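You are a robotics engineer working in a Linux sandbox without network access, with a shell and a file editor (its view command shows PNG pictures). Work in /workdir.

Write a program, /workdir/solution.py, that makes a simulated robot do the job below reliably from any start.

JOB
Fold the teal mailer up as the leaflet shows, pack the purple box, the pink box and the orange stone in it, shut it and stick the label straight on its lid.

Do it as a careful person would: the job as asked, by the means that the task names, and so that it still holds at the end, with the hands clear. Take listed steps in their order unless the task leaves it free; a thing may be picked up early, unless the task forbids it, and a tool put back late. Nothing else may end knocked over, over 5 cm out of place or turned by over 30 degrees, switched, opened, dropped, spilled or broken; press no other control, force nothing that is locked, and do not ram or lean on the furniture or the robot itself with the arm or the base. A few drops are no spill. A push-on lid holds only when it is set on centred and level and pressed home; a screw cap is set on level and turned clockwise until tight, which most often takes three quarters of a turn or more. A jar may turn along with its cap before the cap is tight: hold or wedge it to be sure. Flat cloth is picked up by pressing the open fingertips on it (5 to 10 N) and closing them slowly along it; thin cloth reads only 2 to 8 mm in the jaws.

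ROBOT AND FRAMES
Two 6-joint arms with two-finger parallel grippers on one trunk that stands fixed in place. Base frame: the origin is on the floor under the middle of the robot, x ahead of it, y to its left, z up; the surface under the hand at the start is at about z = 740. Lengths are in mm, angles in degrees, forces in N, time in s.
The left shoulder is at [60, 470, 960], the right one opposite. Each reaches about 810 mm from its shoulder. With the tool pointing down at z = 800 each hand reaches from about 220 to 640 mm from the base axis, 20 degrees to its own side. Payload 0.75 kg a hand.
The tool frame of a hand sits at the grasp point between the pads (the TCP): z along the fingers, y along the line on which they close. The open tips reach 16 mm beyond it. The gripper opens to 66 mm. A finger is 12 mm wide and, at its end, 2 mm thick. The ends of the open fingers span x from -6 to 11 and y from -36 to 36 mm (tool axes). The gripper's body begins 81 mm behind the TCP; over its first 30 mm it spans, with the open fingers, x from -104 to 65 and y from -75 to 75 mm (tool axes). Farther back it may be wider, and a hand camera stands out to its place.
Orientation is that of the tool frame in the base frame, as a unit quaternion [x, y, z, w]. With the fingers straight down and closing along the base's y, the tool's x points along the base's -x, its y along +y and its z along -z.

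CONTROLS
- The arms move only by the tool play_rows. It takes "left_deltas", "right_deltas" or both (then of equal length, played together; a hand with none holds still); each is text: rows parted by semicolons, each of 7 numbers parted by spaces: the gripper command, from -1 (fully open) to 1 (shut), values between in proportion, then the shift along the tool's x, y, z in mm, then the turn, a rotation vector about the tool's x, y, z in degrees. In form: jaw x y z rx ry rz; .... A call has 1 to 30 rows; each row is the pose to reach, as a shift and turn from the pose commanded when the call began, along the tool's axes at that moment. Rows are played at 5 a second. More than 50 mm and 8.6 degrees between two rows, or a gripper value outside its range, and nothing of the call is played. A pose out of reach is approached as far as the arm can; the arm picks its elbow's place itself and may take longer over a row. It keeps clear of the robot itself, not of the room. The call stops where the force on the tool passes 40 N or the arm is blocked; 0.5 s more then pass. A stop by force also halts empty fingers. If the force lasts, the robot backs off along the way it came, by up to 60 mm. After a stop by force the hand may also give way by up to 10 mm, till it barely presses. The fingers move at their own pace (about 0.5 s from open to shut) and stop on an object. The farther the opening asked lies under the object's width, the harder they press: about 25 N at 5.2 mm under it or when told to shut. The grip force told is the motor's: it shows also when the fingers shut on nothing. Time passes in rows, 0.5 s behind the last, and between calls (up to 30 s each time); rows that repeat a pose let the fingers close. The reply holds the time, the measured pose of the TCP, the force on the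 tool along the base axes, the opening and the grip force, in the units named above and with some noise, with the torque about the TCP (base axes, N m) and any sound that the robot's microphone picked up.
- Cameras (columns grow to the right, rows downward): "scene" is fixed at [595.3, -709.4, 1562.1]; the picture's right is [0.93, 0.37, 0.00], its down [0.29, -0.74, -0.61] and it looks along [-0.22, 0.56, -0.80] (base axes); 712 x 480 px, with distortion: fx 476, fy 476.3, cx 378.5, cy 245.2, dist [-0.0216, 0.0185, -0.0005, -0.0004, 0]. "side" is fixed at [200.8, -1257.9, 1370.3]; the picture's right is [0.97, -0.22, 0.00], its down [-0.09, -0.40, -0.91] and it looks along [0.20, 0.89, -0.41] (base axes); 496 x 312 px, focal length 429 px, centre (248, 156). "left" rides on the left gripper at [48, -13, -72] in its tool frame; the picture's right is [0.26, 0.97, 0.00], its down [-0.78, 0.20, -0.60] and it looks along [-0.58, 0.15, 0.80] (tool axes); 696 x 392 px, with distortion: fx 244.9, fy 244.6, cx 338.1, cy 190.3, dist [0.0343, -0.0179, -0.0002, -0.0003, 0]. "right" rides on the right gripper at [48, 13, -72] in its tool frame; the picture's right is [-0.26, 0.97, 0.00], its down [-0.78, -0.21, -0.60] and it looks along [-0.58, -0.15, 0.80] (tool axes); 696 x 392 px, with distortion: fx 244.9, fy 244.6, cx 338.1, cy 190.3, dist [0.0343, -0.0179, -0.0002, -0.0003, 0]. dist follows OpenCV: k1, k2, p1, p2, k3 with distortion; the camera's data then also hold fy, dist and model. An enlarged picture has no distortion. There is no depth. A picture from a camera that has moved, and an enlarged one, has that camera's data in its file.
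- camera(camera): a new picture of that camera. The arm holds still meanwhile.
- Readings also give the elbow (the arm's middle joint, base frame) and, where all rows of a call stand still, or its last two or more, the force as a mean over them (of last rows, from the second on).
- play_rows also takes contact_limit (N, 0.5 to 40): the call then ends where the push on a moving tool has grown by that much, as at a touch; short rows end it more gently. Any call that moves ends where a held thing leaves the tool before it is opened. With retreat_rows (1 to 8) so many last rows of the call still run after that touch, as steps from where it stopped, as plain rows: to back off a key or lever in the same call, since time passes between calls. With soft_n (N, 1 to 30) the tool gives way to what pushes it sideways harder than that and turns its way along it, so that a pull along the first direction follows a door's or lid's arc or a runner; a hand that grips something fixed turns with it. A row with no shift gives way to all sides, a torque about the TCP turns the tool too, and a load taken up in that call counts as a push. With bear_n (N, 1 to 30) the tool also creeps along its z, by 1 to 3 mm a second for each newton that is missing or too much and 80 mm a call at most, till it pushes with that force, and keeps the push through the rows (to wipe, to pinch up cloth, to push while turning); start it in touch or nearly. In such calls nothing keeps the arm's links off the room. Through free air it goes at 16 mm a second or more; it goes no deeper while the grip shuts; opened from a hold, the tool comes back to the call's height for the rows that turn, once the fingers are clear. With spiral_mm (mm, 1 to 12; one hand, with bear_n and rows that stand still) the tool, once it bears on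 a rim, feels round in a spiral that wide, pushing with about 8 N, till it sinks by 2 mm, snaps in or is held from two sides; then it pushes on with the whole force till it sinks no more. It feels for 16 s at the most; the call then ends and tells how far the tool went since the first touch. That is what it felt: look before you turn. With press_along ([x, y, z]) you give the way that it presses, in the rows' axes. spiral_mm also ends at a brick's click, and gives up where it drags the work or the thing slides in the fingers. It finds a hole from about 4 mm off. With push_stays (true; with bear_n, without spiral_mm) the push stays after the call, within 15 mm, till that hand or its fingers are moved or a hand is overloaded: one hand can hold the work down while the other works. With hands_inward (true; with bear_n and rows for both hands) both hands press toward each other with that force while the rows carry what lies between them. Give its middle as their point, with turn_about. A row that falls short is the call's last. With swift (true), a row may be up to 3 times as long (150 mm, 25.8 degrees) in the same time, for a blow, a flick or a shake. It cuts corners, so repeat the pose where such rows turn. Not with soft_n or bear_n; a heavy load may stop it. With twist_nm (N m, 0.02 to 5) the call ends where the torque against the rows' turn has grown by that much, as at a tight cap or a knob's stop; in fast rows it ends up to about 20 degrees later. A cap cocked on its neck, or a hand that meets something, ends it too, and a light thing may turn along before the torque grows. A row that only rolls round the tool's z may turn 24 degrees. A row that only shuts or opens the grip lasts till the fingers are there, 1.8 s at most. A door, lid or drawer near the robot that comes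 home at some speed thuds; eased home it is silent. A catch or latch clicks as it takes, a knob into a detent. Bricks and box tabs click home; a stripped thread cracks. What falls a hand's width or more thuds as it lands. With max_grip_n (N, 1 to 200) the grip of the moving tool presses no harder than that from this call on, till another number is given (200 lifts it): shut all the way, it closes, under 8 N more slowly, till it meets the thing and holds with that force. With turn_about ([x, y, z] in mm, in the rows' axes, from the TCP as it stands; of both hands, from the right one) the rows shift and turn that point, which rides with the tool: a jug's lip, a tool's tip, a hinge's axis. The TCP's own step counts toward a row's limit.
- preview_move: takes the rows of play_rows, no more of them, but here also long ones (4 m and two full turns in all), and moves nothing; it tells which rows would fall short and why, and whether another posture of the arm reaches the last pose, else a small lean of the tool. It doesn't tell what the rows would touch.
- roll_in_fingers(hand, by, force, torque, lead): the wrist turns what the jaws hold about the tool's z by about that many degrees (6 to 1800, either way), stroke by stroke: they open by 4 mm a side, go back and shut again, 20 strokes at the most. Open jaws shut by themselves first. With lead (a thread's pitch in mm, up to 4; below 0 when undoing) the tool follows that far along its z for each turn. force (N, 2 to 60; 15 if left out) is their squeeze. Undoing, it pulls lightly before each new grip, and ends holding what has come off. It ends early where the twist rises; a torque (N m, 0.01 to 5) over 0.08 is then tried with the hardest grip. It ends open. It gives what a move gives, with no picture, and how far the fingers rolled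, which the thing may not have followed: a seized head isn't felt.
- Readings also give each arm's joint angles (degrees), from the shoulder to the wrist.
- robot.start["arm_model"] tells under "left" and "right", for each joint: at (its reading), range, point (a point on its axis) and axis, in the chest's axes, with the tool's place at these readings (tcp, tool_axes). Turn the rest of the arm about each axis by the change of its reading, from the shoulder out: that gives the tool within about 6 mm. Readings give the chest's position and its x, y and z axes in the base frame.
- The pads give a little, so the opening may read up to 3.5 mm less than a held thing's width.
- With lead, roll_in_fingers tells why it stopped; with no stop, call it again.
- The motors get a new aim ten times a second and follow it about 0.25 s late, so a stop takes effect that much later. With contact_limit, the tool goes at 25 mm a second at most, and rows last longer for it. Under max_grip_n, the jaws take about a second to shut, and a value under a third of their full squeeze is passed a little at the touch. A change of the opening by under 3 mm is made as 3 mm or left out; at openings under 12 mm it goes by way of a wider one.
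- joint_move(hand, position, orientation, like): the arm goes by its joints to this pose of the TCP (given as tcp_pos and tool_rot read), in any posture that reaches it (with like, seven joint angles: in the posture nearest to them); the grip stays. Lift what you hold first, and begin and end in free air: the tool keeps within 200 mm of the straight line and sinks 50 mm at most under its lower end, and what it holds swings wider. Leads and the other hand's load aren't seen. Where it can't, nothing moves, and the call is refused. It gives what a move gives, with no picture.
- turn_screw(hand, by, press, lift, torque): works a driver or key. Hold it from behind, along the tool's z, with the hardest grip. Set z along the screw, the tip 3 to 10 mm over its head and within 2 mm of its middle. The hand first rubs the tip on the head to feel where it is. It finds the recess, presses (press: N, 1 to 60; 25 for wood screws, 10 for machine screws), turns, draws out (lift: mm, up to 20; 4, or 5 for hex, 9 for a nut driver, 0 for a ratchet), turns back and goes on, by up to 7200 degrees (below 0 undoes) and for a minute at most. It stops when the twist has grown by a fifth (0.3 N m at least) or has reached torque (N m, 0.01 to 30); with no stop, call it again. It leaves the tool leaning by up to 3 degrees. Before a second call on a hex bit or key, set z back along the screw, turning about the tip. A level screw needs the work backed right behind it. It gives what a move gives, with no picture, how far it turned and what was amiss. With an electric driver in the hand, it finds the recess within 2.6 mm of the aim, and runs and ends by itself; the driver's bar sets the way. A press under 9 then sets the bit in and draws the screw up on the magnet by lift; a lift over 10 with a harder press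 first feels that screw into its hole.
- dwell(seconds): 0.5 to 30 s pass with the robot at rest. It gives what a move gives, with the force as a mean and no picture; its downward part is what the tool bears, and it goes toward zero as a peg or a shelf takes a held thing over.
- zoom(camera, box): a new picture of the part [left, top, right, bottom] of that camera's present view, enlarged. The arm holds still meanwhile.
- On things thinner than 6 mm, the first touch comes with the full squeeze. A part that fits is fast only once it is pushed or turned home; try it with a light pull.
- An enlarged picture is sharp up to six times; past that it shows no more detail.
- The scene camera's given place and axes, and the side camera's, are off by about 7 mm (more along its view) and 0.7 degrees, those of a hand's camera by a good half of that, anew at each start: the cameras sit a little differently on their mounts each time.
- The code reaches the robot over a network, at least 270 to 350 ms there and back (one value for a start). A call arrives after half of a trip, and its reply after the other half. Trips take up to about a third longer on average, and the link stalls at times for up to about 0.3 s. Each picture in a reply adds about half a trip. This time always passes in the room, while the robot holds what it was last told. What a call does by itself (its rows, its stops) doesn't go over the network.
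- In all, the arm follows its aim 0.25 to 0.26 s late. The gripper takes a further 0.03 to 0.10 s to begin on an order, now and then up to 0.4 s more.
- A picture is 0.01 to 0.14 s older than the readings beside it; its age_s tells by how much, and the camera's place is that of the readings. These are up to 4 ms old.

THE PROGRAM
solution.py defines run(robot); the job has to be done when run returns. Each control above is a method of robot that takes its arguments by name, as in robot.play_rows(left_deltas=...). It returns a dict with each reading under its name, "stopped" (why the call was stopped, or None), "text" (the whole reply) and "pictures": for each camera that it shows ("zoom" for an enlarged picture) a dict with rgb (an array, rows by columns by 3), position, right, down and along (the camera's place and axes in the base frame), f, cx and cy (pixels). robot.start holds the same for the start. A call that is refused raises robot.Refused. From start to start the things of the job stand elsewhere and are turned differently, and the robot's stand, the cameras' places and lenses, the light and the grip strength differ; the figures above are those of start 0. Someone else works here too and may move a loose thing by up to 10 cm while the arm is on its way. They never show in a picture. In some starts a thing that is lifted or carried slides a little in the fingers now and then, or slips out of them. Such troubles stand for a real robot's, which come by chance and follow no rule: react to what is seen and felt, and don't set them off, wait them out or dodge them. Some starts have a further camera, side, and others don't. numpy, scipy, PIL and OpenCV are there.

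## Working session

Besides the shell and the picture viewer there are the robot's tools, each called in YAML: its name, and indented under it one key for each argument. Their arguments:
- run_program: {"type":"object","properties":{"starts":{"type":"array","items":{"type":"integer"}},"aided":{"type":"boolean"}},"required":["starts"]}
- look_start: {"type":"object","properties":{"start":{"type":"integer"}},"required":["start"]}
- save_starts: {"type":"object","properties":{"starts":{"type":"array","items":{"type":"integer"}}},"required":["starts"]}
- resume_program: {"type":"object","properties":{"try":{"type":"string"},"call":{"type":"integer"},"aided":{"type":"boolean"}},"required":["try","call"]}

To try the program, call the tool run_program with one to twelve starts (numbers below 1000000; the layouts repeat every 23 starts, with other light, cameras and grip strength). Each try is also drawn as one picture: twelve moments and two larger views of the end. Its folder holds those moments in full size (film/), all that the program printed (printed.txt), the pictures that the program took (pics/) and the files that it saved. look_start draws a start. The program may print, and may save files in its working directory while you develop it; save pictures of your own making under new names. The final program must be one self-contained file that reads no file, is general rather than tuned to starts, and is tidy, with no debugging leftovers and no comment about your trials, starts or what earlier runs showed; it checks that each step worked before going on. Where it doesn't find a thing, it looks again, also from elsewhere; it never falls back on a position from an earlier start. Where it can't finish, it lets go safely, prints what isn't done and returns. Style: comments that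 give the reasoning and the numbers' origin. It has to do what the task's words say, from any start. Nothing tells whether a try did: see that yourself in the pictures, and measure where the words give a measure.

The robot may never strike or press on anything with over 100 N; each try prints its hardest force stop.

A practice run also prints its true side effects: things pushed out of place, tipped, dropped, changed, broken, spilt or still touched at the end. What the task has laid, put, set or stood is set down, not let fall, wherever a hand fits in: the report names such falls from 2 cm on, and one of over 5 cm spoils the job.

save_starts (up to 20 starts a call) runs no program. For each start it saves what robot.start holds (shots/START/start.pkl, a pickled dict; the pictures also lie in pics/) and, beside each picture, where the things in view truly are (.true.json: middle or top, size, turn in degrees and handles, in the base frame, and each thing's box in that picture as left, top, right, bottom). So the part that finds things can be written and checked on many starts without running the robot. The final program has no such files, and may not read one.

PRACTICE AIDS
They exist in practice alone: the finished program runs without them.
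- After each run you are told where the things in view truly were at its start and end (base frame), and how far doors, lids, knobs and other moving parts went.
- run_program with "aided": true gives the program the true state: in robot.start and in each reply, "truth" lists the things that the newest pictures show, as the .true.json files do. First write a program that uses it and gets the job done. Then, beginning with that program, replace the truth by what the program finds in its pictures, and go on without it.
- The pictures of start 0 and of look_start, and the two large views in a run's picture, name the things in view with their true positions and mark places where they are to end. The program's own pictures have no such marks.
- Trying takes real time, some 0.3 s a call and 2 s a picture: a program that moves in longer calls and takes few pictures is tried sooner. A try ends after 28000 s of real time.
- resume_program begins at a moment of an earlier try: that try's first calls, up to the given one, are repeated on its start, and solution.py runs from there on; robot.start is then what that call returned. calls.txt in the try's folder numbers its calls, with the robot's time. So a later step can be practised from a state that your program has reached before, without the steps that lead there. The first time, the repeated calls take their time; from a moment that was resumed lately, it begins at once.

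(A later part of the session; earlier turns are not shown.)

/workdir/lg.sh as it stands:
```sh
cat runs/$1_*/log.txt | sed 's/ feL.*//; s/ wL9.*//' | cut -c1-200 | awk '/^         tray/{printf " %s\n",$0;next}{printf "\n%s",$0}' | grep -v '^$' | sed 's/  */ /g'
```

resume_program:
  try: "160_start120"
  call: 481
  aided: true

```text
start 120: the program ran to its end; ended at 1646 s after 111 calls; force stops 0; side effects: none; picture: runs/168_start120/film.png
truly, at the start (base frame, mm): teal mailer middle [394.0, -1.0, 741.0], turned 12.0 degrees; purple box middle [337.0, 313.0, 748.0], turned 18.0 degrees; teal mailer inside top [393.0, 3.0, 743.0], turned 12.0 degrees; pink box middle [319.0, -443.0, 748.0], turned 3.0 degrees; orange stone middle [356.0, -308.0, 749.0], turned -178.0 degrees; label middle [438.0, -372.0, 815.0], turned -74.0 degrees; teal mailer back wall middle [376.0, 79.0, 741.0], turned to -0.0 degrees (shut 90.0, open 0.0); teal mailer left back ear middle [266.0, 53.0, 741.0], turned to 0.0 degrees (shut 90.0, open 0.0); teal mailer lid middle [359.0, 157.0, 741.0], turned to -0.0 degrees (shut 90.0, open 0.0); teal mailer left outer wall middle [274.0, -27.0, 741.0], turned to -0.0 degrees (shut 90.0, open 0.0); teal mailer left lid wing middle [258.0, 135.0, 741.0], turned to 0.0 degrees (shut 90.0, open 0.0); teal mailer left wall top middle [242.0, -34.0, 741.0], turned to -0.0 degrees (shut 90.0, open 0.0); teal mailer right back ear middle [486.0, 102.0, 741.0], turned to 0.0 degrees (shut 90.0, open 0.0); teal mailer front wall middle [411.0, -80.0, 741.0], turned to -0.0 degrees (shut 90.0, open 0.0); teal mailer right lid wing middle [459.0, 180.0, 741.0], turned to 0.0 degrees (shut 90.0, open 0.0); teal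 mailer left front ear middle [301.0, -103.0, 741.0], turned to -0.0 degrees (shut 90.0, open 0.0)
truly, at the end (base frame, mm): teal mailer middle [420.0, -10.0, 741.0], turned -92.0 degrees; purple box middle [425.0, -19.0, 751.0], turned -90.0 degrees; teal mailer inside top [424.0, -10.0, 743.0], turned -92.0 degrees; pink box middle [421.0, -51.0, 767.0], turned 178.0 degrees; orange stone middle [421.0, 13.0, 768.0], turned -93.0 degrees; label middle [438.0, -372.0, 815.0], turned -74.0 degrees; teal mailer tuck flap middle [366.0, -9.0, 860.0], turned to 41.8 degrees (shut 90.0, open 0.0); teal mailer left lid wing middle [420.0, 72.0, 814.0], turned to 90.0 degrees (shut 90.0, open 0.0); teal mailer right lid wing middle [415.0, -92.0, 814.0], turned to 90.3 degrees (shut 90.0, open 0.0); teal mailer left wall top middle [423.0, 80.0, 799.0], turned to 94.0 degrees (shut 90.0, open 0.0); teal mailer right wall top middle [417.0, -100.0, 800.0], turned to 89.4 degrees (shut 90.0, open 0.0); teal mailer left outer wall middle [423.0, 83.0, 771.0], turned to 89.5 degrees (shut 90.0, open 0.0); teal mailer left inner wall middle [422.0, 76.0, 771.0], turned to 85.3 degrees (shut 90.0, open 0.0); teal mailer lid middle [431.0, -10.0, 831.0], turned to 51.0 degrees (shut 90.0, open 0.0); teal mailer right outer wall middle [417.0, -104.0, 771.0], turned to 89.5 degrees (shut 90.0, open 0.0); teal mailer right inner wall middle [417.0, -96.0, 771.0], turned to 89.9 degrees (shut 90.0, open 0.0)
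truly, parts that move: teal mailer back wall turns from 90 (shut) to 0 (open) degrees: -0 at the start, -0 to 91.3 on the way, 91.1 at the end; teal mailer left back ear turns from 90 (shut) to 0 (open) degrees: 0 at the start, 0 to 89.7 on the way, 89.5 at the end; teal mailer lid turns from 90 (shut) to 0 (open) degrees: -0 at the start, -10.2 to 86.5 on the way, 51 at the end; teal mailer left outer wall turns from 90 (shut) to 0 (open) degrees: -0 at the start, -0 to 90.2 on the way, 89.5 at the end; teal mailer left lid wing turns from 90 (shut) to 0 (open) degrees: 0 at the start, 0 to 90.1 on the way, 90 at the end; teal mailer left wall top turns from 90 (shut) to 0 (open) degrees: -0 at the start, -0 to 95 on the way, 94 at the end; teal mailer right back ear turns from 90 (shut) to 0 (open) degrees: 0 at the start, 0 to 0 on the way, 0 at the end; teal mailer front wall turns from 90 (shut) to 0 (open) degrees: -0 at the start, -0 to 90.2 on the way, 90.2 at the end
```

```bash
cd /workdir && cp cand_158.py solution.py; sh lg.sh 168 | sed -n '/HALF/,$p'
```

```text
HALF 519
 519 plan open the lid again 84r
 532 loc (415,-6,-98) d1 e(8.2,-4.2,0.6) 696:0.83 697:0.85 li7/7 fl37/36 tL90/95 iL90/85
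 532 plan fold the flap again 37r
 541 overbend3 r A [ 10.2 23.8 158.2] B [ 10.2 23.6 160. ] lag [ 0.2 -2.4 0.9] F [ 6. -3. 4.] o 1.8 27.5 tray[-3. -9. 1.]-0.6 fr90 li8 fl88
 543 overbend4 r A [ 9.7 14.8 158.5] B [ 9.7 7.8 139.1] lag [-0.3 0.2 4. ] F [-4. 2. -2.] o 20.7 0.2 tray[-3. -9. 1.]-0.6 fr90 li20 fl49
 545 overbend4 r A [ 7.5 22.7 153.7] B [ 7.5 15.7 134. ] lag [-2.5 -0.8 5.2] F [ 5. -2. 5.] o 20.9 1.4 tray[-3. -9. 1.]-0.6 fr90 li22 fl48
 547 overbend4 r A [ 6.4 33.8 151.9] B [ 6. 26.5 131.3] lag [-3.8 -4.2 8.3] F [11. -7. 9.] o 21.9 6.7 tray[-3. -8. 2.]0.4 fr90 li21 fl48
 549 overbend4 r A [ 3. 40.1 151.2] B [ 2.7 32.9 130.1] lag [-7.2 -7.2 14. ] F [10. -7. 12.] o 22.3 7.4 tray[-4. -3. 1.]2.4 fr90 ba86 li24 fl49
 551 overbend4 r A [ -0.6 44.1 149.5] B [ -0.8 36.8 127.9] lag [-10.7 -10. 18. ] F [10. -8. 14.] o 22.8 8.8 tray[-6. 2. 1.]5.4 fr90 ba85 li26 fl49 beL89 oL90 tL95 iL85
 ! 553 stopped in row 5 (right hand): the held thing left the tool; the commanded pose is now the measured one None 
 557 overbend5 r A [ 26.5 -47. 170.7] B [ 26.5 -40.1 189.5] lag [ 1. -0.3 0.1] F [-4. 1. -2.] o 20.0 0.0 tray[-6. 3. 1.]5.4 fr90 ba90 li18 fl48
 563 loc (423,-14,-90) d11 e(6.9,-5.5,0.5) 648:0.76 667:0.80 li17/16 fl111/45 iL90/85 wR94/90
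 563 plan shut the lid 16l
 569 shut6 l A [-30.3 79. 180.6] B [-30.3 16.3 161.5] lag [0.1 1. 4.2] F [1. 1. 5.] o 65.5 0.0 tray[-6. -7. 1.]-0.5 fr90 ba90 li21 fl48 tL94
 572 shut8 l A [-26.5 -40.8 98.2] B [-26.1 -6.4 110.6] lag [ 4. -8.3 2.4] F [ 2. -2. 2.] o 36.6 2.3 tray[-4. -4. 1.]-2.5 fr90 li63 fl86 tL94 iL85
 574 shut8 l A [-26.5 -48.9 72.6] B [-26. -17.5 90.4] lag [ 4.1 -7.8 -1.5] F [-2. -4. 4.] o 36.1 1.7 tray[-4. -3. 1.]-2.5 fr90 li78 fl78 tL94 iL85
 576 shut8 l A [-25.9 -53.1 69.9] B [-25.5 -19.6 83.4] lag [ 4.6 -6.8 -0.7] F [-5. -5. 1.] o 36.1 1.4 tray[-4. -3. 1.]-2.5 fr90 li80 fl68 tL94 iL85
 578 shut8 l A [-27.7 -60.8 66.8] B [-27.2 -17.3 76.5] lag [ 2.9 -2. 1.7] F [-5. -4. 3.] o 44.6 0.6 tray[-4. -3. 1.]-2.5 fr90 li80 fl52 tL94 iL85
 580 shut8 l A [-27.7 -66.6 60. ] B [-27.2 -16.8 67.5] lag [ 2.9 -0.1 3.7] F [-6. -4. 5.] o 50.4 0.0 tray[-4. -3. 1.]-2.5 fr90 li86 fl45 tL94 iL85
 582 shut9 l A [-28. -67.7 58.6] B [-27.2 -17.2 66.2] lag [ 9.4 3.6 15. ] F [ 2. 0. 13.] o 51.1 1.5 tray[-4. -3. 1.]-2.5 fr90 li86 fl34 tL94 iL85
 584 shut10 l A [-28.2 -67.2 127.2] B [-27.9 -17.3 134.4] lag [ 2.3 -0.7 0.8] F [ 1. 1. -4.] o 50.4 0.0 tray[-4. -3. 1.]-2.5 fr90 ba91 li51 fl42 tL94
 590 loc (428,-15,-91) d5 e(7.9,-4.9,0.6) 497:0.75 550:0.80 li52/51 fl88/42 iL90/85
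new: the lid has not stayed shut
```

```bash
cd /workdir && cmp solution.py cand_158.py && echo same && wc -l solution.py && diff /tmp/i_lid_158.py src/i_lid.py | head -300
```

```text
same
2742 solution.py
39c39
<         station = (mailer.at(s * 91, -10, 62.5), leaning(s * mailer.axes[:, 0], lean, 0, roll), SHUT)
---
>         station = (mailer.at(s * 90, -10, 62.5), leaning(s * mailer.axes[:, 0], lean, 0, roll), SHUT)
52a53,74
> def overbend_ways(mailer, tag):
>     """Ways to bend the flap farther than the wrist can follow: the jaws open a little, and the upper finger pushes it on.
> 
>     That push takes the lid back to its stop, 10 degrees past upright."""
>     for cost, stations in flap_ways(mailer, tag):
>         R = stations[-5][1]
>         below = 10 * R[:, 1] * -np.sign(R[2, 1])
>         shapes = [mailer.folded({"lid": lid, "flap": flap}) for lid, flap in ((4, 100), (0, 115), (-7, 130), (-10, 145), (-10, 160))]
>         x = mailer.local(stations[1][0])[0]
>         yield cost, stations + [(shape.on("flap", x, 246, -CARD / 2) + below, R, jaw_for(20)) for shape in shapes]
> 
> 
> def reopen_ways(mailer, tag):
>     """Ways to reach in under the flap of a half-open lid and push the lid back, a little past upright."""
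>     s = TAGS[tag]
>     for lean, slant, roll in itertools.product((45, 60), (0, 20, 40), (0, 90, 180, 270)):
>         R = leaning(-mailer.axes[:, 1], lean, -s * slant, roll)
>         before = (mailer.at(s * 20, -108, 76), R, SHUT)
>         arc = [(mailer.folded({"lid": a}).on("lid", s * 20, 190, CARD / 2 + 3), R, SHUT) for a in np.linspace(mailer.angles["lid"], -10, 8)]
>         yield slant / 8, [raised(before, 70), before] + arc
> 
> 
147a170
>         self.check_steady(other_side(side))
149a173,177
>     def check_steady(self, side):
>         """On the wall the fingertips are 59 to 64 mm above the table."""
>         if self.arms[side].tip()[0][2] < TABLE + 55:
>             raise Trouble(f"the {side} hand has slipped off the wall")
> 
161a190,208
>     def reopen(self):
>         side, (_, before, *arc) = self.steadied(reopen_ways, "open the lid again")
>         self.go(side, [before], step=15)
>         self.go(side, arc, step=8, free=False)
>         self.go(side, arc[:3:-1] + [backed(arc[4], 90)], step=12, free=False)
>         self.mailer = self.mailer.folded({"lid": 6, "flap": 40})
>         self.lift_off(other_side(side))
>         self.locate("lid", "flap")
> 
>     def overbend(self):
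>         side, (above, grip, *arc) = self.steadied(overbend_ways, "fold the flap again")
>         self.take_hold(side, above, grip)
>         self.go(side, arc[:-5], turn=5, free=False)
>         self.go(side, arc[-5:], step=5, turn=4, glide=True, free=False)
>         self.go(side, arc[-2:-6:-1] + [raised(arc[-5], 15), backed(raised(arc[-5], 15), 60)], step=10, free=False)
>         self.mailer = self.mailer.folded({"lid": 0, "flap": 80})
>         self.lift_off(other_side(side))
>         self.locate("lid", "flap")
> 
162a210,213
>         # A lid that has been down before stays ajar, and its crease is too soft to bend the flap against.
>         if self.mailer.angles["lid"] > 15:
>             self.reopen()
>             self.overbend()
```

```bash
cd /workdir && cat /tmp/i_lid_158.py
```

```text
# ---------------------------------------------------------------- packing and shutting

# The three do not fit side by side with room for fingers, so the long box goes in first and the other two across it.
# All stay clear of the walls, where the lid's wings and flap come down.
# name: X and Y in the mailer, the height of what it lies on, the turn of its long side.
BERTHS = {"purple box": (3, 4, CARD, 0), "pink box": (37, 5, CARD + 16, 90), "orange stone": (-28, 5, CARD + 16, 90)}
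CLOSED = {"lid": 91, "flap": 89}


def berth_of(mailer, name):
    x, y, z, turn = BERTHS[name]
    return Thing(mailer.at(x, y, z + GOODS[name][2] / 2), mailer.yaw + turn, GOODS[name])


def lid_ways(mailer, tag):
    """Ways to take the upright lid from above, just under the flap's crease."""
    Q = mailer.frames()["lid"][0]
    for x, slant, roll in itertools.product((20, 45), (0, 15, 30), (0, 180)):
        R = turned(Q[:, 2] * slant * -TAGS[tag]) @ tool_axes(-Q[:, 1], Q[:, 2]) @ about_z(roll)
        station = (mailer.on("lid", TAGS[tag] * x, 200), R, jaw_for(40))
        yield slant / 8 + x / 10, [backed(station, 85), station]


def wing_ways(mailer, tag):
    """Ways to push a wing round with the shut fingers, from behind the upright lid."""
    s, name = TAGS[tag], "wing " + tag
    for lean, slant, roll in itertools.product((25, 40), (15, 30, 45), range(0, 360, 45)):
        arc = [touching(mailer.folded({name: a}), name, (s * 120, 176), leaning(-mailer.axes[:, 1], np.interp(a, [0, 100], [5, lean]), -s * slant, roll))
               for a in np.linspace(mailer.angles[name] - 20, peak_of(name), 16)]
        yield 0, [raised(arc[0], 50)] + arc


def steady_ways(mailer, tag):
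    """Ways to press the box on the table by the outer edge of a side wall."""
    s = TAGS[tag]
    for lean, roll in itertools.product((20, 30, 40), (0, 180)):
        station = (mailer.at(s * 91, -10, 62.5), leaning(s * mailer.axes[:, 0], lean, 0, roll), SHUT)
        yield abs(lean - 30) / 5, [raised(station, 50), station]


def flap_ways(mailer, tag):
    """Ways to pinch the flap and bend it forward. The lid is left where it stands."""
    Q = mailer.frames()["flap"][0]
    for x, slant, roll, peak in itertools.product((10, 30), (0, 15, 30), (0, 180), (100, 90, 80)):
        R = turned(Q[:, 2] * slant * -TAGS[tag]) @ tool_axes(-Q[:, 1], Q[:, 2]) @ about_z(roll)
        grip = (mailer.on("flap", TAGS[tag] * x, 228), R, jaw_for(40))
        arc = [carried(grip, "flap", mailer, mailer.folded({"flap": a})) for a in np.linspace(mailer.angles["flap"], peak, 9)[1:]]
        yield slant / 8 + (100 - peak), [backed(grip, 60), grip] + arc


def shut_ways(mailer, tag):
    """The near finger bends the flap down and in, so that it passes inside the front wall; the far one takes the lid home."""
    s, rear = TAGS[tag], mailer.axes[:, 1]
    for x, slant, roll in itertools.product((10, 30), (0, 15, 30), (0, 180)):
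        def tips(lid, flap):
            shape = mailer.folded({"lid": lid, "flap": flap})
            return shape.on("flap", s * x, np.interp(lid, [15, 50, 64, 73], [252, 244, 243, 233]), -CARD / 2), shape.on("lid", s * x, 181, -CARD / 2)

        def station(near, far):
            across = unit(far - near)
            R = turned(across * s * slant) @ tool_axes(cross(across, mailer.axes[:, 0]), across) @ about_z(roll)
            return (near + far) / 2 - R[:, 2] * 5 * sind(slant), R, jaw_for(np.linalg.norm(far - near))

        span = 66 * unit(rear + 0.3 * UP)
        stations = [station(tips(*a)[0], tips(*a)[0] + span) for a in ((0, mailer.angles["flap"] - 12), (4, 60), (14, 75), (28, 88), (40, 98))]
        stations += [station(*tips(*a)) for a in ((48, 108), (50, 118), (58, 118), (66, 114), (73, 104))]
        stations += [station(tips(lid, 90)[1] - opening * (rear * cosd(lean) + UP * sind(lean)), tips(lid, 90)[1])
                     for lid, opening, lean in ((81, 44, 12), (90, 50, 8))]
        yield slant / 8, [raised(stations[0], 35)] + stations


class Closer(Folder):
    def plan_packing(self, mailer):
        """The cost of packing the goods, each with the hand on whose side it lies. It is higher if one has to be moved first."""
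        total, packed = 0, []
        for name in BERTHS:
            berth, side = berth_of(mailer, name), side_of(self.things[name])
            ways = list(carry_ways(self.things[name], berth, mailer))
            around = self.around(side, GOODS, [as_met(mailer, name)], [])
            around.things += packed
            cost = self.best(side, ways, around, 10)[0]
            if np.isinf(cost):
                cost = 60 + self.best(side, [(cost, stations[2:]) for cost, stations in ways], around, 10)[0]
            total, packed = total + cost, packed + [berth.solid]
        return total

    def well_packed(self, name):
        """Whether it lies in the tray, under the lid and clear of where its wings and flap come down."""
        x, y, z = self.mailer.local(self.things[name].solid.points).T
        return np.abs(x).max() < 77 and -46 < y.min() and y.max() < 58 and z.max() < 57

    def examine(self, name):
        """See how one of the goods has come to lie in the tray, from steep enough to look over the walls."""
        middle, views = self.things[name].middle, []
        for side in SIDES:
            self.park(other_side(side))
            views += [self.peer(side, vec(*middle[:2], TABLE + 30), 240, slant) for slant in (0, 25)]
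        self.things[name] = find_fallen(views, name, middle, self.mailer)

    def pack(self, name):
        """Lay one of the goods in its berth, and see that it is there."""
        berth = berth_of(self.mailer, name)
        self.spot(name)
        thing = self.things[name]        # it may have slipped from the jaws before, in the tray or beside it
        if in_tray(thing, self.mailer):
            self.examine(name)
            if self.well_packed(name) and (np.linalg.norm(self.things[name].middle - berth.middle) < 12 or not self.plan_shift(name, berth)[2]):
                return
        else:
            self.things[name] = Thing((*thing.middle[:2], TABLE + thing.size[2] / 2), thing.yaw, thing.size)
            if not self.plan_shift(name, berth)[2] and not self.put_aside(name, card_points(self.mailer), berth):
                raise Trouble(f"the hands find no way to the tray with the {name}")
        self.shift(name, berth)
        self.locate()
        self.spot(name)
        if not self.well_packed(name):
            raise Trouble(f"the {name} does not lie where it should")

    def plan_wing(self, mailer, side):
        name = "wing " + TAG_OF[side]
        return self.pair(side, wing_ways(mailer, TAG_OF[side]), [name], lid_ways(mailer, TAG_OF[other_side(side)]), ["lid", "flap"], swung(mailer, name))

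    def fold_wing(self, side):
        """One hand holds the lid while the other folds a wing."""
        name, holder = "wing " + TAG_OF[side], other_side(side)
        _, work, hold = self.staged(lambda mailer: self.plan_wing(mailer, side), f"fold the {name}")
        self.approach(side, work)
        self.take_hold(holder, *hold)
        self.bear_down(holder, 4)
        self.push_round(side, name, work, self.mailer.angles[name] - 20)
        self.mailer = self.mailer.folded({name: rest_of(name)})
        self.let_go(holder, 85)
        self.locate(name)
        if self.mailer.angles[name] < 84:
            raise Trouble(f"the {name} has not stayed in")

    def plan_lid(self, mailer, ways):
        """One hand works on the lid while the other presses the box down."""
        return cheapest(self.pair(side, ways(mailer, TAG_OF[side]), branch("lid"), steady_ways(mailer, tag), side_panels(tag) + ["wing " + tag], [mailer])
                        for side, tag in zip(SIDES, "RL"))

    def steadied(self, ways, purpose):
        side, work, hold = self.staged(lambda mailer: self.plan_lid(mailer, ways), purpose)
        self.approach(side, work)
        self.press(other_side(side), hold)
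        return side, work

    def fold_flap(self):
        side, (above, grip, *arc) = self.steadied(flap_ways, "fold the flap")
        self.take_hold(side, above, grip)
        self.go(side, arc, turn=5, free=False)
        self.go(side, arc[-2:3:-1], turn=5, free=False)
        self.let_go(side)
        self.mailer = self.mailer.folded({"flap": rest_after(self.mailer.angles["flap"] + np.linalg.norm(turn_of(arc[-1][1] @ grip[1].T)))})
        self.lift_off(other_side(side))
        self.locate("flap")
        if self.mailer.angles["flap"] < 30:
            raise Trouble("the flap has not stayed bent")

    def shut(self):
        side, (_, *path) = self.steadied(shut_ways, "shut the lid")
        self.go(side, path[:1], step=15)
        for part in (path[1:7], path[7:9], path[9:10], path[10:11], path[11:]):
            self.go(side, part, step=5, turn=3, glide=True, free=False)
        self.go(side, [self.arms[side].pushing(path[-1], -8 * UP)], step=4, free=False)
        self.go(side, [path[-1], raised(path[-1], 70)], step=10, free=False)
        self.mailer = self.mailer.folded(CLOSED)
        self.lift_off(other_side(side))
        self.see_shut()

    def see_shut(self):
        """Unless its flap is in, the lid springs half way open."""
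        self.locate("lid")
        if self.mailer.angles["lid"] < 75:
            raise Trouble("the lid has not stayed shut")
        self.mailer = self.mailer.folded(CLOSED)
```

```bash
cd /workdir && ls src && wc -l src/*.py && cat x.py && grep -n "def press\b\|def press(" -A32 solution.py | head -80 && grep -n "def lift_off" -A16 solution.py && grep -n "def bear_down" -A30 solution.py
```

```text
a_base.py
b_see.py
b_things.py
c_cal.py
d_shape.py
e_survey.py
f_goods.py
g_carry.py
h_fold.py
i_lid.py
j_label.py
k_job.py
z_dev.py
   366 src/a_base.py
   383 src/b_see.py
   192 src/b_things.py
    85 src/c_cal.py
   250 src/d_shape.py
   129 src/e_survey.py
   207 src/f_goods.py
   170 src/g_carry.py
   555 src/h_fold.py
   229 src/i_lid.py
   136 src/j_label.py
    91 src/k_job.py
   207 src/z_dev.py
  3000 total
def run(robot):
    J=rejoin(robot,'161_start120/ck_19.pkl'); J.n=481
    J.mailer=J.mailer.copy(x=415,y=-7,yaw=-98).folded({'lid':45,'flap':55})
    J.withdraw(); J.locate('lid','flap'); told(J)
    J.mailer=J.mailer.folded({'lid':0})
    try: J.shut()
    except Trouble as e: log('old:',e)
    J.withdraw(); J.locate('lid','flap'); told(J); log('HALF',J.n)
    WATCH.update(['shut','overbend']); SPLIT.update(['overbend4'])
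    try: J.shut()
    except Trouble as e: log('new:',e)
1689:    def press(self, side, stations, force=-15 * UP):
1690-        above, station = stations
1691-        self.travel(side, above)
1692-        self.go(side, [raised(station, 8)])
1693-        self.go(side, [station, self.arms[side].pushing(station, force)], step=4, free=False)
1694-
1695-    def lift_off(self, side):
1696-        tip, R = self.arms[side].tip()
1697-        self.go(side, [(tip, R), (tip + UP * 80, R)], free=False)
1698-
1699-    def leeway(self, mailer):
1700-        """How far the mailer stays from what must not be moved, and from tipping off the table."""
1701-        points = card_points(mailer)
1702-        fixed = [thing.solid.distance(points).min() for name, thing in self.things.items() if name not in GOODS]
1703-        return min(plate_distance(points), self.on_table(mailer.at(0, 30, 0)) - 50, *fixed)
1704-
1705-    def free_routes(self, goal):
1706-        ends = min(self.leeway(self.mailer), self.leeway(goal)) - 3
1707-        for wanted in (min(25, ends), min(10, ends)):
1708-            for route in routes(self.mailer, goal):
1709-                if all(self.leeway(mailer) > wanted for mailer in some(route, 7) + route):
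1710-                    yield route
1711-
1712-    def plan_leg(self, side, route):
1713-        """The hold with which this hand gets the mailer farthest along the route."""
1714-        start, ways = route[0], []
1715-        for touched, holds in handles(start):
1716-            for cost, (above, grip) in self.rank(side, holds, self.around(side, [*touched, *GOODS], others=[]), 20):
1717-                path = [(mailer.at(*start.local(grip[0])), about_z(mailer.yaw - start.yaw) @ grip[1], SHUT) for mailer in route[1:]]
1718-                ways += [(cost + 8 * (len(path) - end) + 30 * (end < len(path)), [above, grip] + path[:end]) for end in range(1, len(path) + 1)]
1719-        cost, stations = self.best(side, ways, self.around(side, [*PANELS, *GOODS], others=[]))
1720-        return cost, side, stations
1721-
1695:    def lift_off(self, side):
1696-        tip, R = self.arms[side].tip()
1697-        self.go(side, [(tip, R), (tip + UP * 80, R)], free=False)
1698-
1699-    def leeway(self, mailer):
1700-        """How far the mailer stays from what must not be moved, and from tipping off the table."""
1701-        points = card_points(mailer)
1702-        fixed = [thing.solid.distance(points).min() for name, thing in self.things.items() if name not in GOODS]
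1703-        return min(plate_distance(points), self.on_table(mailer.at(0, 30, 0)) - 50, *fixed)
1704-
1705-    def free_routes(self, goal):
1706-        ends = min(self.leeway(self.mailer), self.leeway(goal)) - 3
1707-        for wanted in (min(25, ends), min(10, ends)):
1708-            for route in routes(self.mailer, goal):
1709-                if all(self.leeway(mailer) > wanted for mailer in some(route, 7) + route):
1710-                    yield route
1711-
1680:    def bear_down(self, side, force):
1681-        """The arms give 4 mm for each newton sideways, so a hand holds the mailer by pressing it on the table."""
1682-        arm = self.arms[side]
1683-        self.go(side, [arm.pushing(arm.tip() + (arm.jaw,), -force * UP)], step=5, free=False)
1684-
1685-    def let_go(self, side, distance=55, opening=40):
1686-        station = self.arms[side].tip() + (SHUT,)
1687-        self.go(side, [station] + [backed(station, 0, jaw_for(opening))] * 2 + [backed(station, distance, jaw_for(opening))], step=20)
1688-
1689-    def press(self, side, stations, force=-15 * UP):
1690-        above, station = stations
1691-        self.travel(side, above)
1692-        self.go(side, [raised(station, 8)])
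1693-        self.go(side, [station, self.arms[side].pushing(station, force)], step=4, free=False)
1694-
1695-    def lift_off(self, side):
1696-        tip, R = self.arms[side].tip()
1697-        self.go(side, [(tip, R), (tip + UP * 80, R)], free=False)
1698-
1699-    def leeway(self, mailer):
1700-        """How far the mailer stays from what must not be moved, and from tipping off the table."""
1701-        points = card_points(mailer)
1702-        fixed = [thing.solid.distance(points).min() for name, thing in self.things.items() if name not in GOODS]
1703-        return min(plate_distance(points), self.on_table(mailer.at(0, 30, 0)) - 50, *fixed)
1704-
1705-    def free_routes(self, goal):
1706-        ends = min(self.leeway(self.mailer), self.leeway(goal)) - 3
1707-        for wanted in (min(25, ends), min(10, ends)):
1708-            for route in routes(self.mailer, goal):
1709-                if all(self.leeway(mailer) > wanted for mailer in some(route, 7) + route):
1710-                    yield route
```

```bash
cd /workdir && sed -n '/^class Job/,$p' solution.py | head -220; cat src/z_dev.py | head -150
```

```text
class Job(Labeller):
    def plan_finish(self, mailer):
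        """The cost of all the work on the lid and the label."""
        total = 0
        for side in ("right", "left"):
            total += self.plan_wing(mailer, side)[0] if total < np.inf else 0
            mailer = mailer.folded({"wing " + TAG_OF[side]: 92})
        for plan, shape in ((lambda m: self.plan_lid(m, flap_ways), {}), (lambda m: self.plan_lid(m, shut_ways), {"flap": 52}),
                            (self.plan_label, CLOSED)):
            total += plan(mailer.folded(shape))[0] if total < np.inf else 0
        return total,

    def place_tray(self):
        """Best is a place that suits the rest of the job too, so that the packed box need not be moved again."""
        def plan(mailer):
            cost = self.plan_packing(mailer)
            return cost + (min(self.plan_finish(mailer)[0], 220) if cost < np.inf else 0),

        self.staged(plan, "pack the box", 200)

    def place_packed_tray(self):
        self.things = {name: thing for name, thing in self.things.items() if name not in GOODS}      # they ride along
        self.staged(self.plan_finish, "finish the box", 190)

    def steps(self):
        """What is done, how, and which creases have to be measured anew if it goes wrong."""
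        steps = [("finding the things", self.survey, None),
                 ("folding up a first ear", self.make_handle, ["back ear L", "back ear R"])]
        steps += [(f"folding the {name}", partial(self.crease, name), [name])
                  for name in ("back ear L", "back ear R", "front", "front ear L", "front ear R", "outer L", "outer R")]
        steps += [("fetching the goods", self.fetch, []),
                  ("raising the walls and rolling the sides", self.build_tray, ["back", "front", *branch("outer L"), *branch("outer R")]),
                  ("placing the tray", self.place_tray, [])]
        steps += [(f"packing the {name}", partial(self.pack, name), []) for name in BERTHS]
        steps += [("placing the packed tray", self.place_packed_tray, [])]
        steps += [(f"folding the lid's {side} wing", partial(self.fold_wing, side), ["wing " + TAG_OF[side]]) for side in ("right", "left")]
        return steps + [("folding the flap", self.fold_flap, ["flap"]), ("shutting the lid", self.shut, ["lid", "flap"]),
                        ("laying the label on the lid", self.lay_label, []), ("pressing the label on", self.smooth, [])]

    def withdraw(self):
        """Set down what is carried, let go, and take both hands up and aside."""
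        for side, arm in self.arms.items():
            tip, R = arm.tip()
            try:
                if self.load and arm.jaw == SHUT and arm.opening > 10:
                    self.go(side, [(vec(*tip[:2], TABLE + 6), R)], step=10, free=False, contact_limit=12)
            except (Trouble, self.robot.Refused):
                pass         # it has touched down
        self.load = None
        for side, arm in self.arms.items():
            here = arm.tip() + (jaw_for(arm.opening + 20 * (arm.opening > 1)),)
            try:
                if here[0][2] < TABLE + 230:
                    self.go(side, [here] * 3 + [backed(here, 50), raised(backed(here, 50), 30)], step=12, free=False, max_grip_n=200)
            except (Trouble, self.robot.Refused):
                pass         # it is as far back as it reaches
        if self.mailer and not self.mailer.locked():
            self.mailer = self.mailer.folded({name: min(self.mailer.angles[name], rest) for name, rest in (("back", 46), ("front", 72))})
        for side in SIDES:
            try:
                self.park(side)
            except (Trouble, self.robot.Refused):
                pass         # it stays where it was stopped

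    def attempt(self, words, step, creases):
        """Do a step, trying again as often as bad luck can explain. Returns whether it has worked."""
        for count in range(8):
            try:
                if count and creases is not None:
                    self.locate(*creases)
                step()
                return True
            except Exception as trouble:       # a refused call, or a fit that a bad picture upsets, is met in the same way
                print(f"While {words}: {trouble}.")
                self.withdraw()
        return False


def run(robot):
    job = Job(robot)
    steps = job.steps()
    for k, step in enumerate(steps):
        if not job.attempt(*step):
            print("Not done:", "; ".join(words for words, _, _ in steps[k:]) + ".")
            return
    job.withdraw()
    print("The mailer is folded, packed, shut and labelled.")


# ---------------------------------------------------------------- development only
import pickle, os, sys, time, traceback
np.set_printoptions(precision=1, suppress=True, linewidth=220)
LOG = open('log.txt', 'a', buffering=1)
def log(*a): print(*a, file=LOG)
TN={'floor':'teal mailer','front':'front wall','back':'back wall','lid':'lid','flap':'tuck flap'}
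for t,w in (('L','left'),('R','right')):
    TN.update({f'front ear {t}':f'{w} front ear',f'back ear {t}':f'{w} back ear',f'outer {t}':f'{w} outer wall',f'top {t}':f'{w} wall top',f'inner {t}':f'{w} inner wall',f'wing {t}':f'{w} lid wing'})
SHORT={k:''.join(w[0] for w in k.split()) if ' ' in k else k[:2] for k in TN}; SHORT['floor']='TIP'
WATCH=set(); TRACE=set(); PREVIEW=set()
def hook(cls,name):
    def deco(f):
        old=getattr(cls,name) if isinstance(cls,type) else globals()[name]
        new=lambda *a,**k: f(old,*a,**k)
        if isinstance(cls,type): setattr(cls,name,new)
        else: globals()[name]=new
    return deco
@hook(Rig,'call')
def _(old,J,name,**k):
    if name=='play_rows' and PREVIEW&{f.name for f in traceback.extract_stack()}:
        p=J.robot.preview_move(**{a:b for a,b in k.items() if 'deltas' in a}); J.n+=1; log('  preview',J.n,p['text'][:400])
    r=old(J,name,**k); J.n=getattr(J,'n',0)+1
    if 'out of reach' in r['text']: log('  reach:',r['text'][:300],{s:(a.q.round(),a.q_aim.round()) for s,a in J.arms.items()})
    if r.get('stopped') or r.get('heard') or 'out of reach' in r['text']: log('  !',J.n,r.get('stopped'),r.get('heard'),'reach'*('out of reach' in r['text']))
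    if 'truth' in r:
        J.truth=getattr(J,'truth',{})
        for t in r['truth']: J.truth[t['name'].replace('teal mailer ','')]=dict(t,n=J.n)
    return r
def keep(v): return dict({k:getattr(v,k) for k in ('p','R','f','centre','dist','readings')},png=cv2.imencode('.png',v.rgb)[1],white=getattr(v,'white',1.0))
@hook(View,'balance')
def _(old,v,w): v.white=w; old(v,w)
def dump(J,tag,**k):
    if 'DRY' in globals(): return
    os.makedirs('v',exist_ok=True); pickle.dump(dict(_pack(k),truth=getattr(J,'truth',None),n=J.n),open(f'v/{J.n:04d}_{tag}.pkl','wb'))
def _pack(v):
    if isinstance(v,View): return keep(v)
    if type(v).__name__ in globals() and isinstance(globals()[type(v).__name__],type) and type(v).__module__==_pack.__module__: return ('__obj',type(v).__name__,_pack(v.__dict__))
    if isinstance(v,dict): return {k:_pack(x) for k,x in v.items()}
    if type(v) in (list,tuple): return type(v)(_pack(x) for x in v)
    return v
def START0(): return dict(pickle.load(open('/workdir/shots/22/start.pkl','rb')))
def _unpack(v):
    if type(v) is tuple and len(v)==3 and isinstance(v[0],str) and v[0]=='__obj':
        o=globals()[v[1]].__new__(globals()[v[1]]); o.__dict__.update(_unpack(v[2])); getattr(o,'angles',{}).setdefault('floor',0.0); return o
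    if isinstance(v,dict) and 'png' in v:
        w=View(dict(rgb=cv2.imdecode(v['png'],1),position=v['p'],right=v['R'][:,0],down=v['R'][:,1],along=v['R'][:,2],f=v['f'][0],fy=v['f'][1],cx=v['centre'][0]+.5,cy=v['centre'][1]+.5,dist=v['dist']),v['white']); w.readings=v['readings']; w.fingers=w.readings and finger_mask(Arm(w.readings[0],START0()),w); return w
    if isinstance(v,dict): return {k:_unpack(x) for k,x in v.items()}
    if type(v) in (list,tuple): return type(v)(_unpack(x) for x in v)
    return v
def save(J,name):
    pickle.dump(_pack({k:v for k,v in J.__dict__.items() if k not in ('robot','reply')}),open(f'ck_{name}.pkl','wb'))
def restore(robot,path):
    J=Job(robot); fresh=J.arms; J.__dict__.update(_unpack(pickle.load(open('/workdir/runs/'+path,'rb'))))
    for s,a in J.arms.items(): a.__dict__.update({k:v for k,v in fresh[s].__dict__.items() if k not in a.__dict__})
    return J
def pose(m): return f'({m.x:.0f},{m.y:.0f},{m.yaw:.0f})'
def shape(J):
    T=getattr(J,'truth',{}); out=[]
    for k,a in J.mailer.angles.items():
        t=T.get(TN[k]); t=t.get('now',t.get('tilt')) if t and t['n']>=J.n-6 else None
        if abs(a-J.__dict__.setdefault('told',{}).get(k,0))>3 or (t is not None and abs(t-a)>4): out.append(f"{SHORT[k]}{a:.0f}"+(f"/{t:.0f}" if t is not None else '')); J.told[k]=a
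    return ' '.join(out)
def off(J):
    t=getattr(J,'truth',{}).get('teal mailer')
    return f"e({J.mailer.x-t['centre'][0]:.1f},{J.mailer.y-t['centre'][1]:.1f},{wrap(J.mailer.yaw-t['yaw']):.1f})" if t else ''
def snap(J,tag='',centre=None,size=200):
    if 'DRY' in globals(): return
    if not hasattr(J,'scene0'): w=View(J.call('camera',camera='scene')['pictures']['scene']); J.scene0=(w.p,w.R,w.f,w.centre)
    p,R,f,c=J.scene0; q=((J.mailer.at(0,20,50) if centre is None else centre)-p)@R; u=q[:2]/q[2]*f+c; h=size*f[0]/q[2]
    reply=J.reply; r=J.call('zoom',camera='scene',box=[int(v) for v in (max(0,u[0]-h),max(0,u[1]-h*.7),min(712,u[0]+h),min(480,u[1]+h*.7))]); J.reply=reply
    os.makedirs('s',exist_ok=True); cv2.imwrite(f's/{J.n:04d}_{tag}.png',np.asarray(r['pictures']['zoom']['rgb'])[...,::-1])
def note(J,side,tag):
    a=J.arms[side]; t,R=a.tip(); m=J.mailer
    A,B=sorted((m.local(t+s*R[:,1]*a.opening/2) for s in (1,-1)),key=lambda p:-np.hypot(*p[:2]))
    log('   ',J.n,tag,side[0],'A',A,'B',B,'lag',m.axes.T@(t-a.aim()[0]),'F',(m.axes.T@a.force).round(),'o',a.opening,J.reply.get(side+'_gripper_force'))
SPLIT=set()
def true_tray(J):
    t=getattr(J,'truth',{}).get('teal mailer')
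    return f"tray{J.mailer.local(vec(*t['centre'])).round()}{wrap(t['yaw']-J.mailer.yaw):.1f}" if t and t['n']==J.n else ''
@hook(Rig,'go')
def _(old,J,side,stations,*a,**k):
    fr=sys._getframe(2); name=fr.f_code.co_name; tag=f'{name}{fr.f_lineno-fr.f_code.co_firstlineno}'
    for part in [[s] for s in stations] if tag in SPLIT else [stations]:
        try: old(J,side,part,*a,**k)
        finally:
            if name in WATCH or name in TRACE: note(J,side,tag)
        if name in WATCH: snap(J,tag); T=getattr(J,"truth",{}); log("        ",true_tray(J),*[f"{SHORT[k]}{T[v]['now']:.0f}" for k,v in TN.items() if v in T and T[v]['n']==J.n and abs(T[v].get('now',0))>3])
FITS=[]; PLAYS=[]
@hook(Rig,'play')
def _(old,J,side,path,settle=False,from_reading=False,free=True,**k):
    a=J.arms[side]; rec=dict(side=side,free=free,fr=from_reading,q0=a.q.copy(),aim0=a.q_aim.copy(),cmd0=a.q_command.copy(),path=np.array([p[0] for p in path]),extra=a.extra_lead.copy(),load=bool(J.load))
    old(J,side,path,False,from_reading,free,**k)
    if 'DRY' not in globals():
        PLAYS.append(dict(rec,n=J.n,q=a.q.copy(),aim=a.q_aim.copy(),cmd=a.q_command.copy(),lag=a.tip()[0]-a.aim()[0],force=a.force,settle=settle,error=a.error.copy(),way=a.way.copy()))
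        if len(PLAYS)%10==0: pickle.dump(PLAYS,open('plays.pkl','wb'))
    if settle and np.linalg.norm(a.tip()[0]-a.aim()[0])>1.2: J.play(side,path[-1:],from_reading=True)
@hook(None,'fit_mailer')
def _(old,m,views,loose,*a):
    r=old(m,views,loose,*a)
    if loose: FITS.append((m,views,r[2]['good'],r[2]['share']))
    return r
@hook(Surveyor,'locate')
def _(old,J,*creases,**k):
    FITS.clear(); before=J.mailer
    try: old(J,*creases,**k)
    finally:
        if FITS:
            log('   ',J.n,'loc',pose(J.mailer),f'd{np.hypot(before.x-J.mailer.x,before.y-J.mailer.y):.0f}',off(J),' '.join(f'{g}:{s:.2f}' for _,_,g,s in FITS if s>=max(f[3] for f in FITS)-1e-9 or (g,s)==FITS[0][2:]),shape(J))
            dump(J,'loc',before=before,after=J.mailer,views=FITS[0][1],creases=creases)
@hook(Surveyor,'take_stock')
def _(old,J,views):
    r=old(J,views); T=getattr(J,'truth',{}); dump(J,'stock',views=views,mailer=J.mailer)
    log('   ',J.n,'stock',pose(J.mailer),off(J),np.array(J.table).ravel().round(),r,*[f"{n[:4]}{(t.middle-T[n]['centre'])[:2].round()}" if n in T else f'{n[:4]}{t.middle[:2].round()}' for n,t in J.things.items() if n!='feeder']); return r
@hook(Porter,'recognise')
def _(old,J,view,name):
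    before=J.things[name]; r=old(J,view,name); t=getattr(J,'truth',{}).get(name); th=J.things[name]; dump(J,'rec',view=view,name=name,before=before)
    if 'DRY' not in globals(): log('   ',J.n,'rec',name,r and round(r),t and ((th.middle-t['centre']).round(1),round(wrap(th.yaw-t['yaw']-90*('stone' in name),180),1)))
    return r
@hook(Porter,'shift')
def _(old,J,name,berth): log('   ',J.n,'shift',name,J.things[name].middle[:2].round(),'->',berth.middle[:2].round()); old(J,name,berth)
@hook(Porter,'shove')
def _(old,J,name): log('   ',J.n,'shove',name); old(J,name)
@hook(Mover,'carry')
def _(old,J,goal): log('   ',J.n,'carry',pose(J.mailer),'->',pose(goal)); old(J,goal)
@hook(Mover,'take_hold')
def _(old,J,side,*a):
    try: old(J,side,*a)
    finally:
        if 'take_hold' in TRACE or sys._getframe(2).f_code.co_name=='carry': log('   ',J.n,'hold',side,J.mailer.local(J.arms[side].tip()[0]).round(),J.arms[side].opening)
@hook(Mover,'staged')
def _(old,J,plan,purpose,*a):
    costs=[]
    def p(m):
        r=plan(m)
        if m is J.mailer: costs.append(f'{r[0]:.0f}'+(r[1][0] if len(r)>1 and isinstance(r[1],str) else ''))
        return r
    try: return old(J,p,purpose,*a)
    finally: log('   ',J.n,'plan',purpose,*costs)
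@hook(None,'find_stuck_label')
def _(old,view,m):
    th,sc=old(view,m); t=getattr(JOB,'truth',{}).get('label'); log('   ',JOB.n,'stuck',m.local(th.middle),round(wrap(th.yaw-m.yaw),1),round(sc,2),pose(m),true_tray(JOB),t and (m.local(vec(*t['centre'])).round(),round(wrap(t['yaw']-m.yaw),1))); dump(JOB,'stuck',views=[view],mailer=m); return th,sc
@hook(Labeller,'spot_label')
def _(old,J):
    before=J.things['label']; old(J); t=getattr(J,'truth',{}).get('label'); th=J.things['label']
    log('   ',J.n,'label',(th.middle-before.middle).round(),t and ((th.middle-t['centre']).round(1),round(wrap(th.yaw-t['yaw']),1)))
@hook(Job,'withdraw')
def _(old,J):
    e=sys.exc_info()[1]
```

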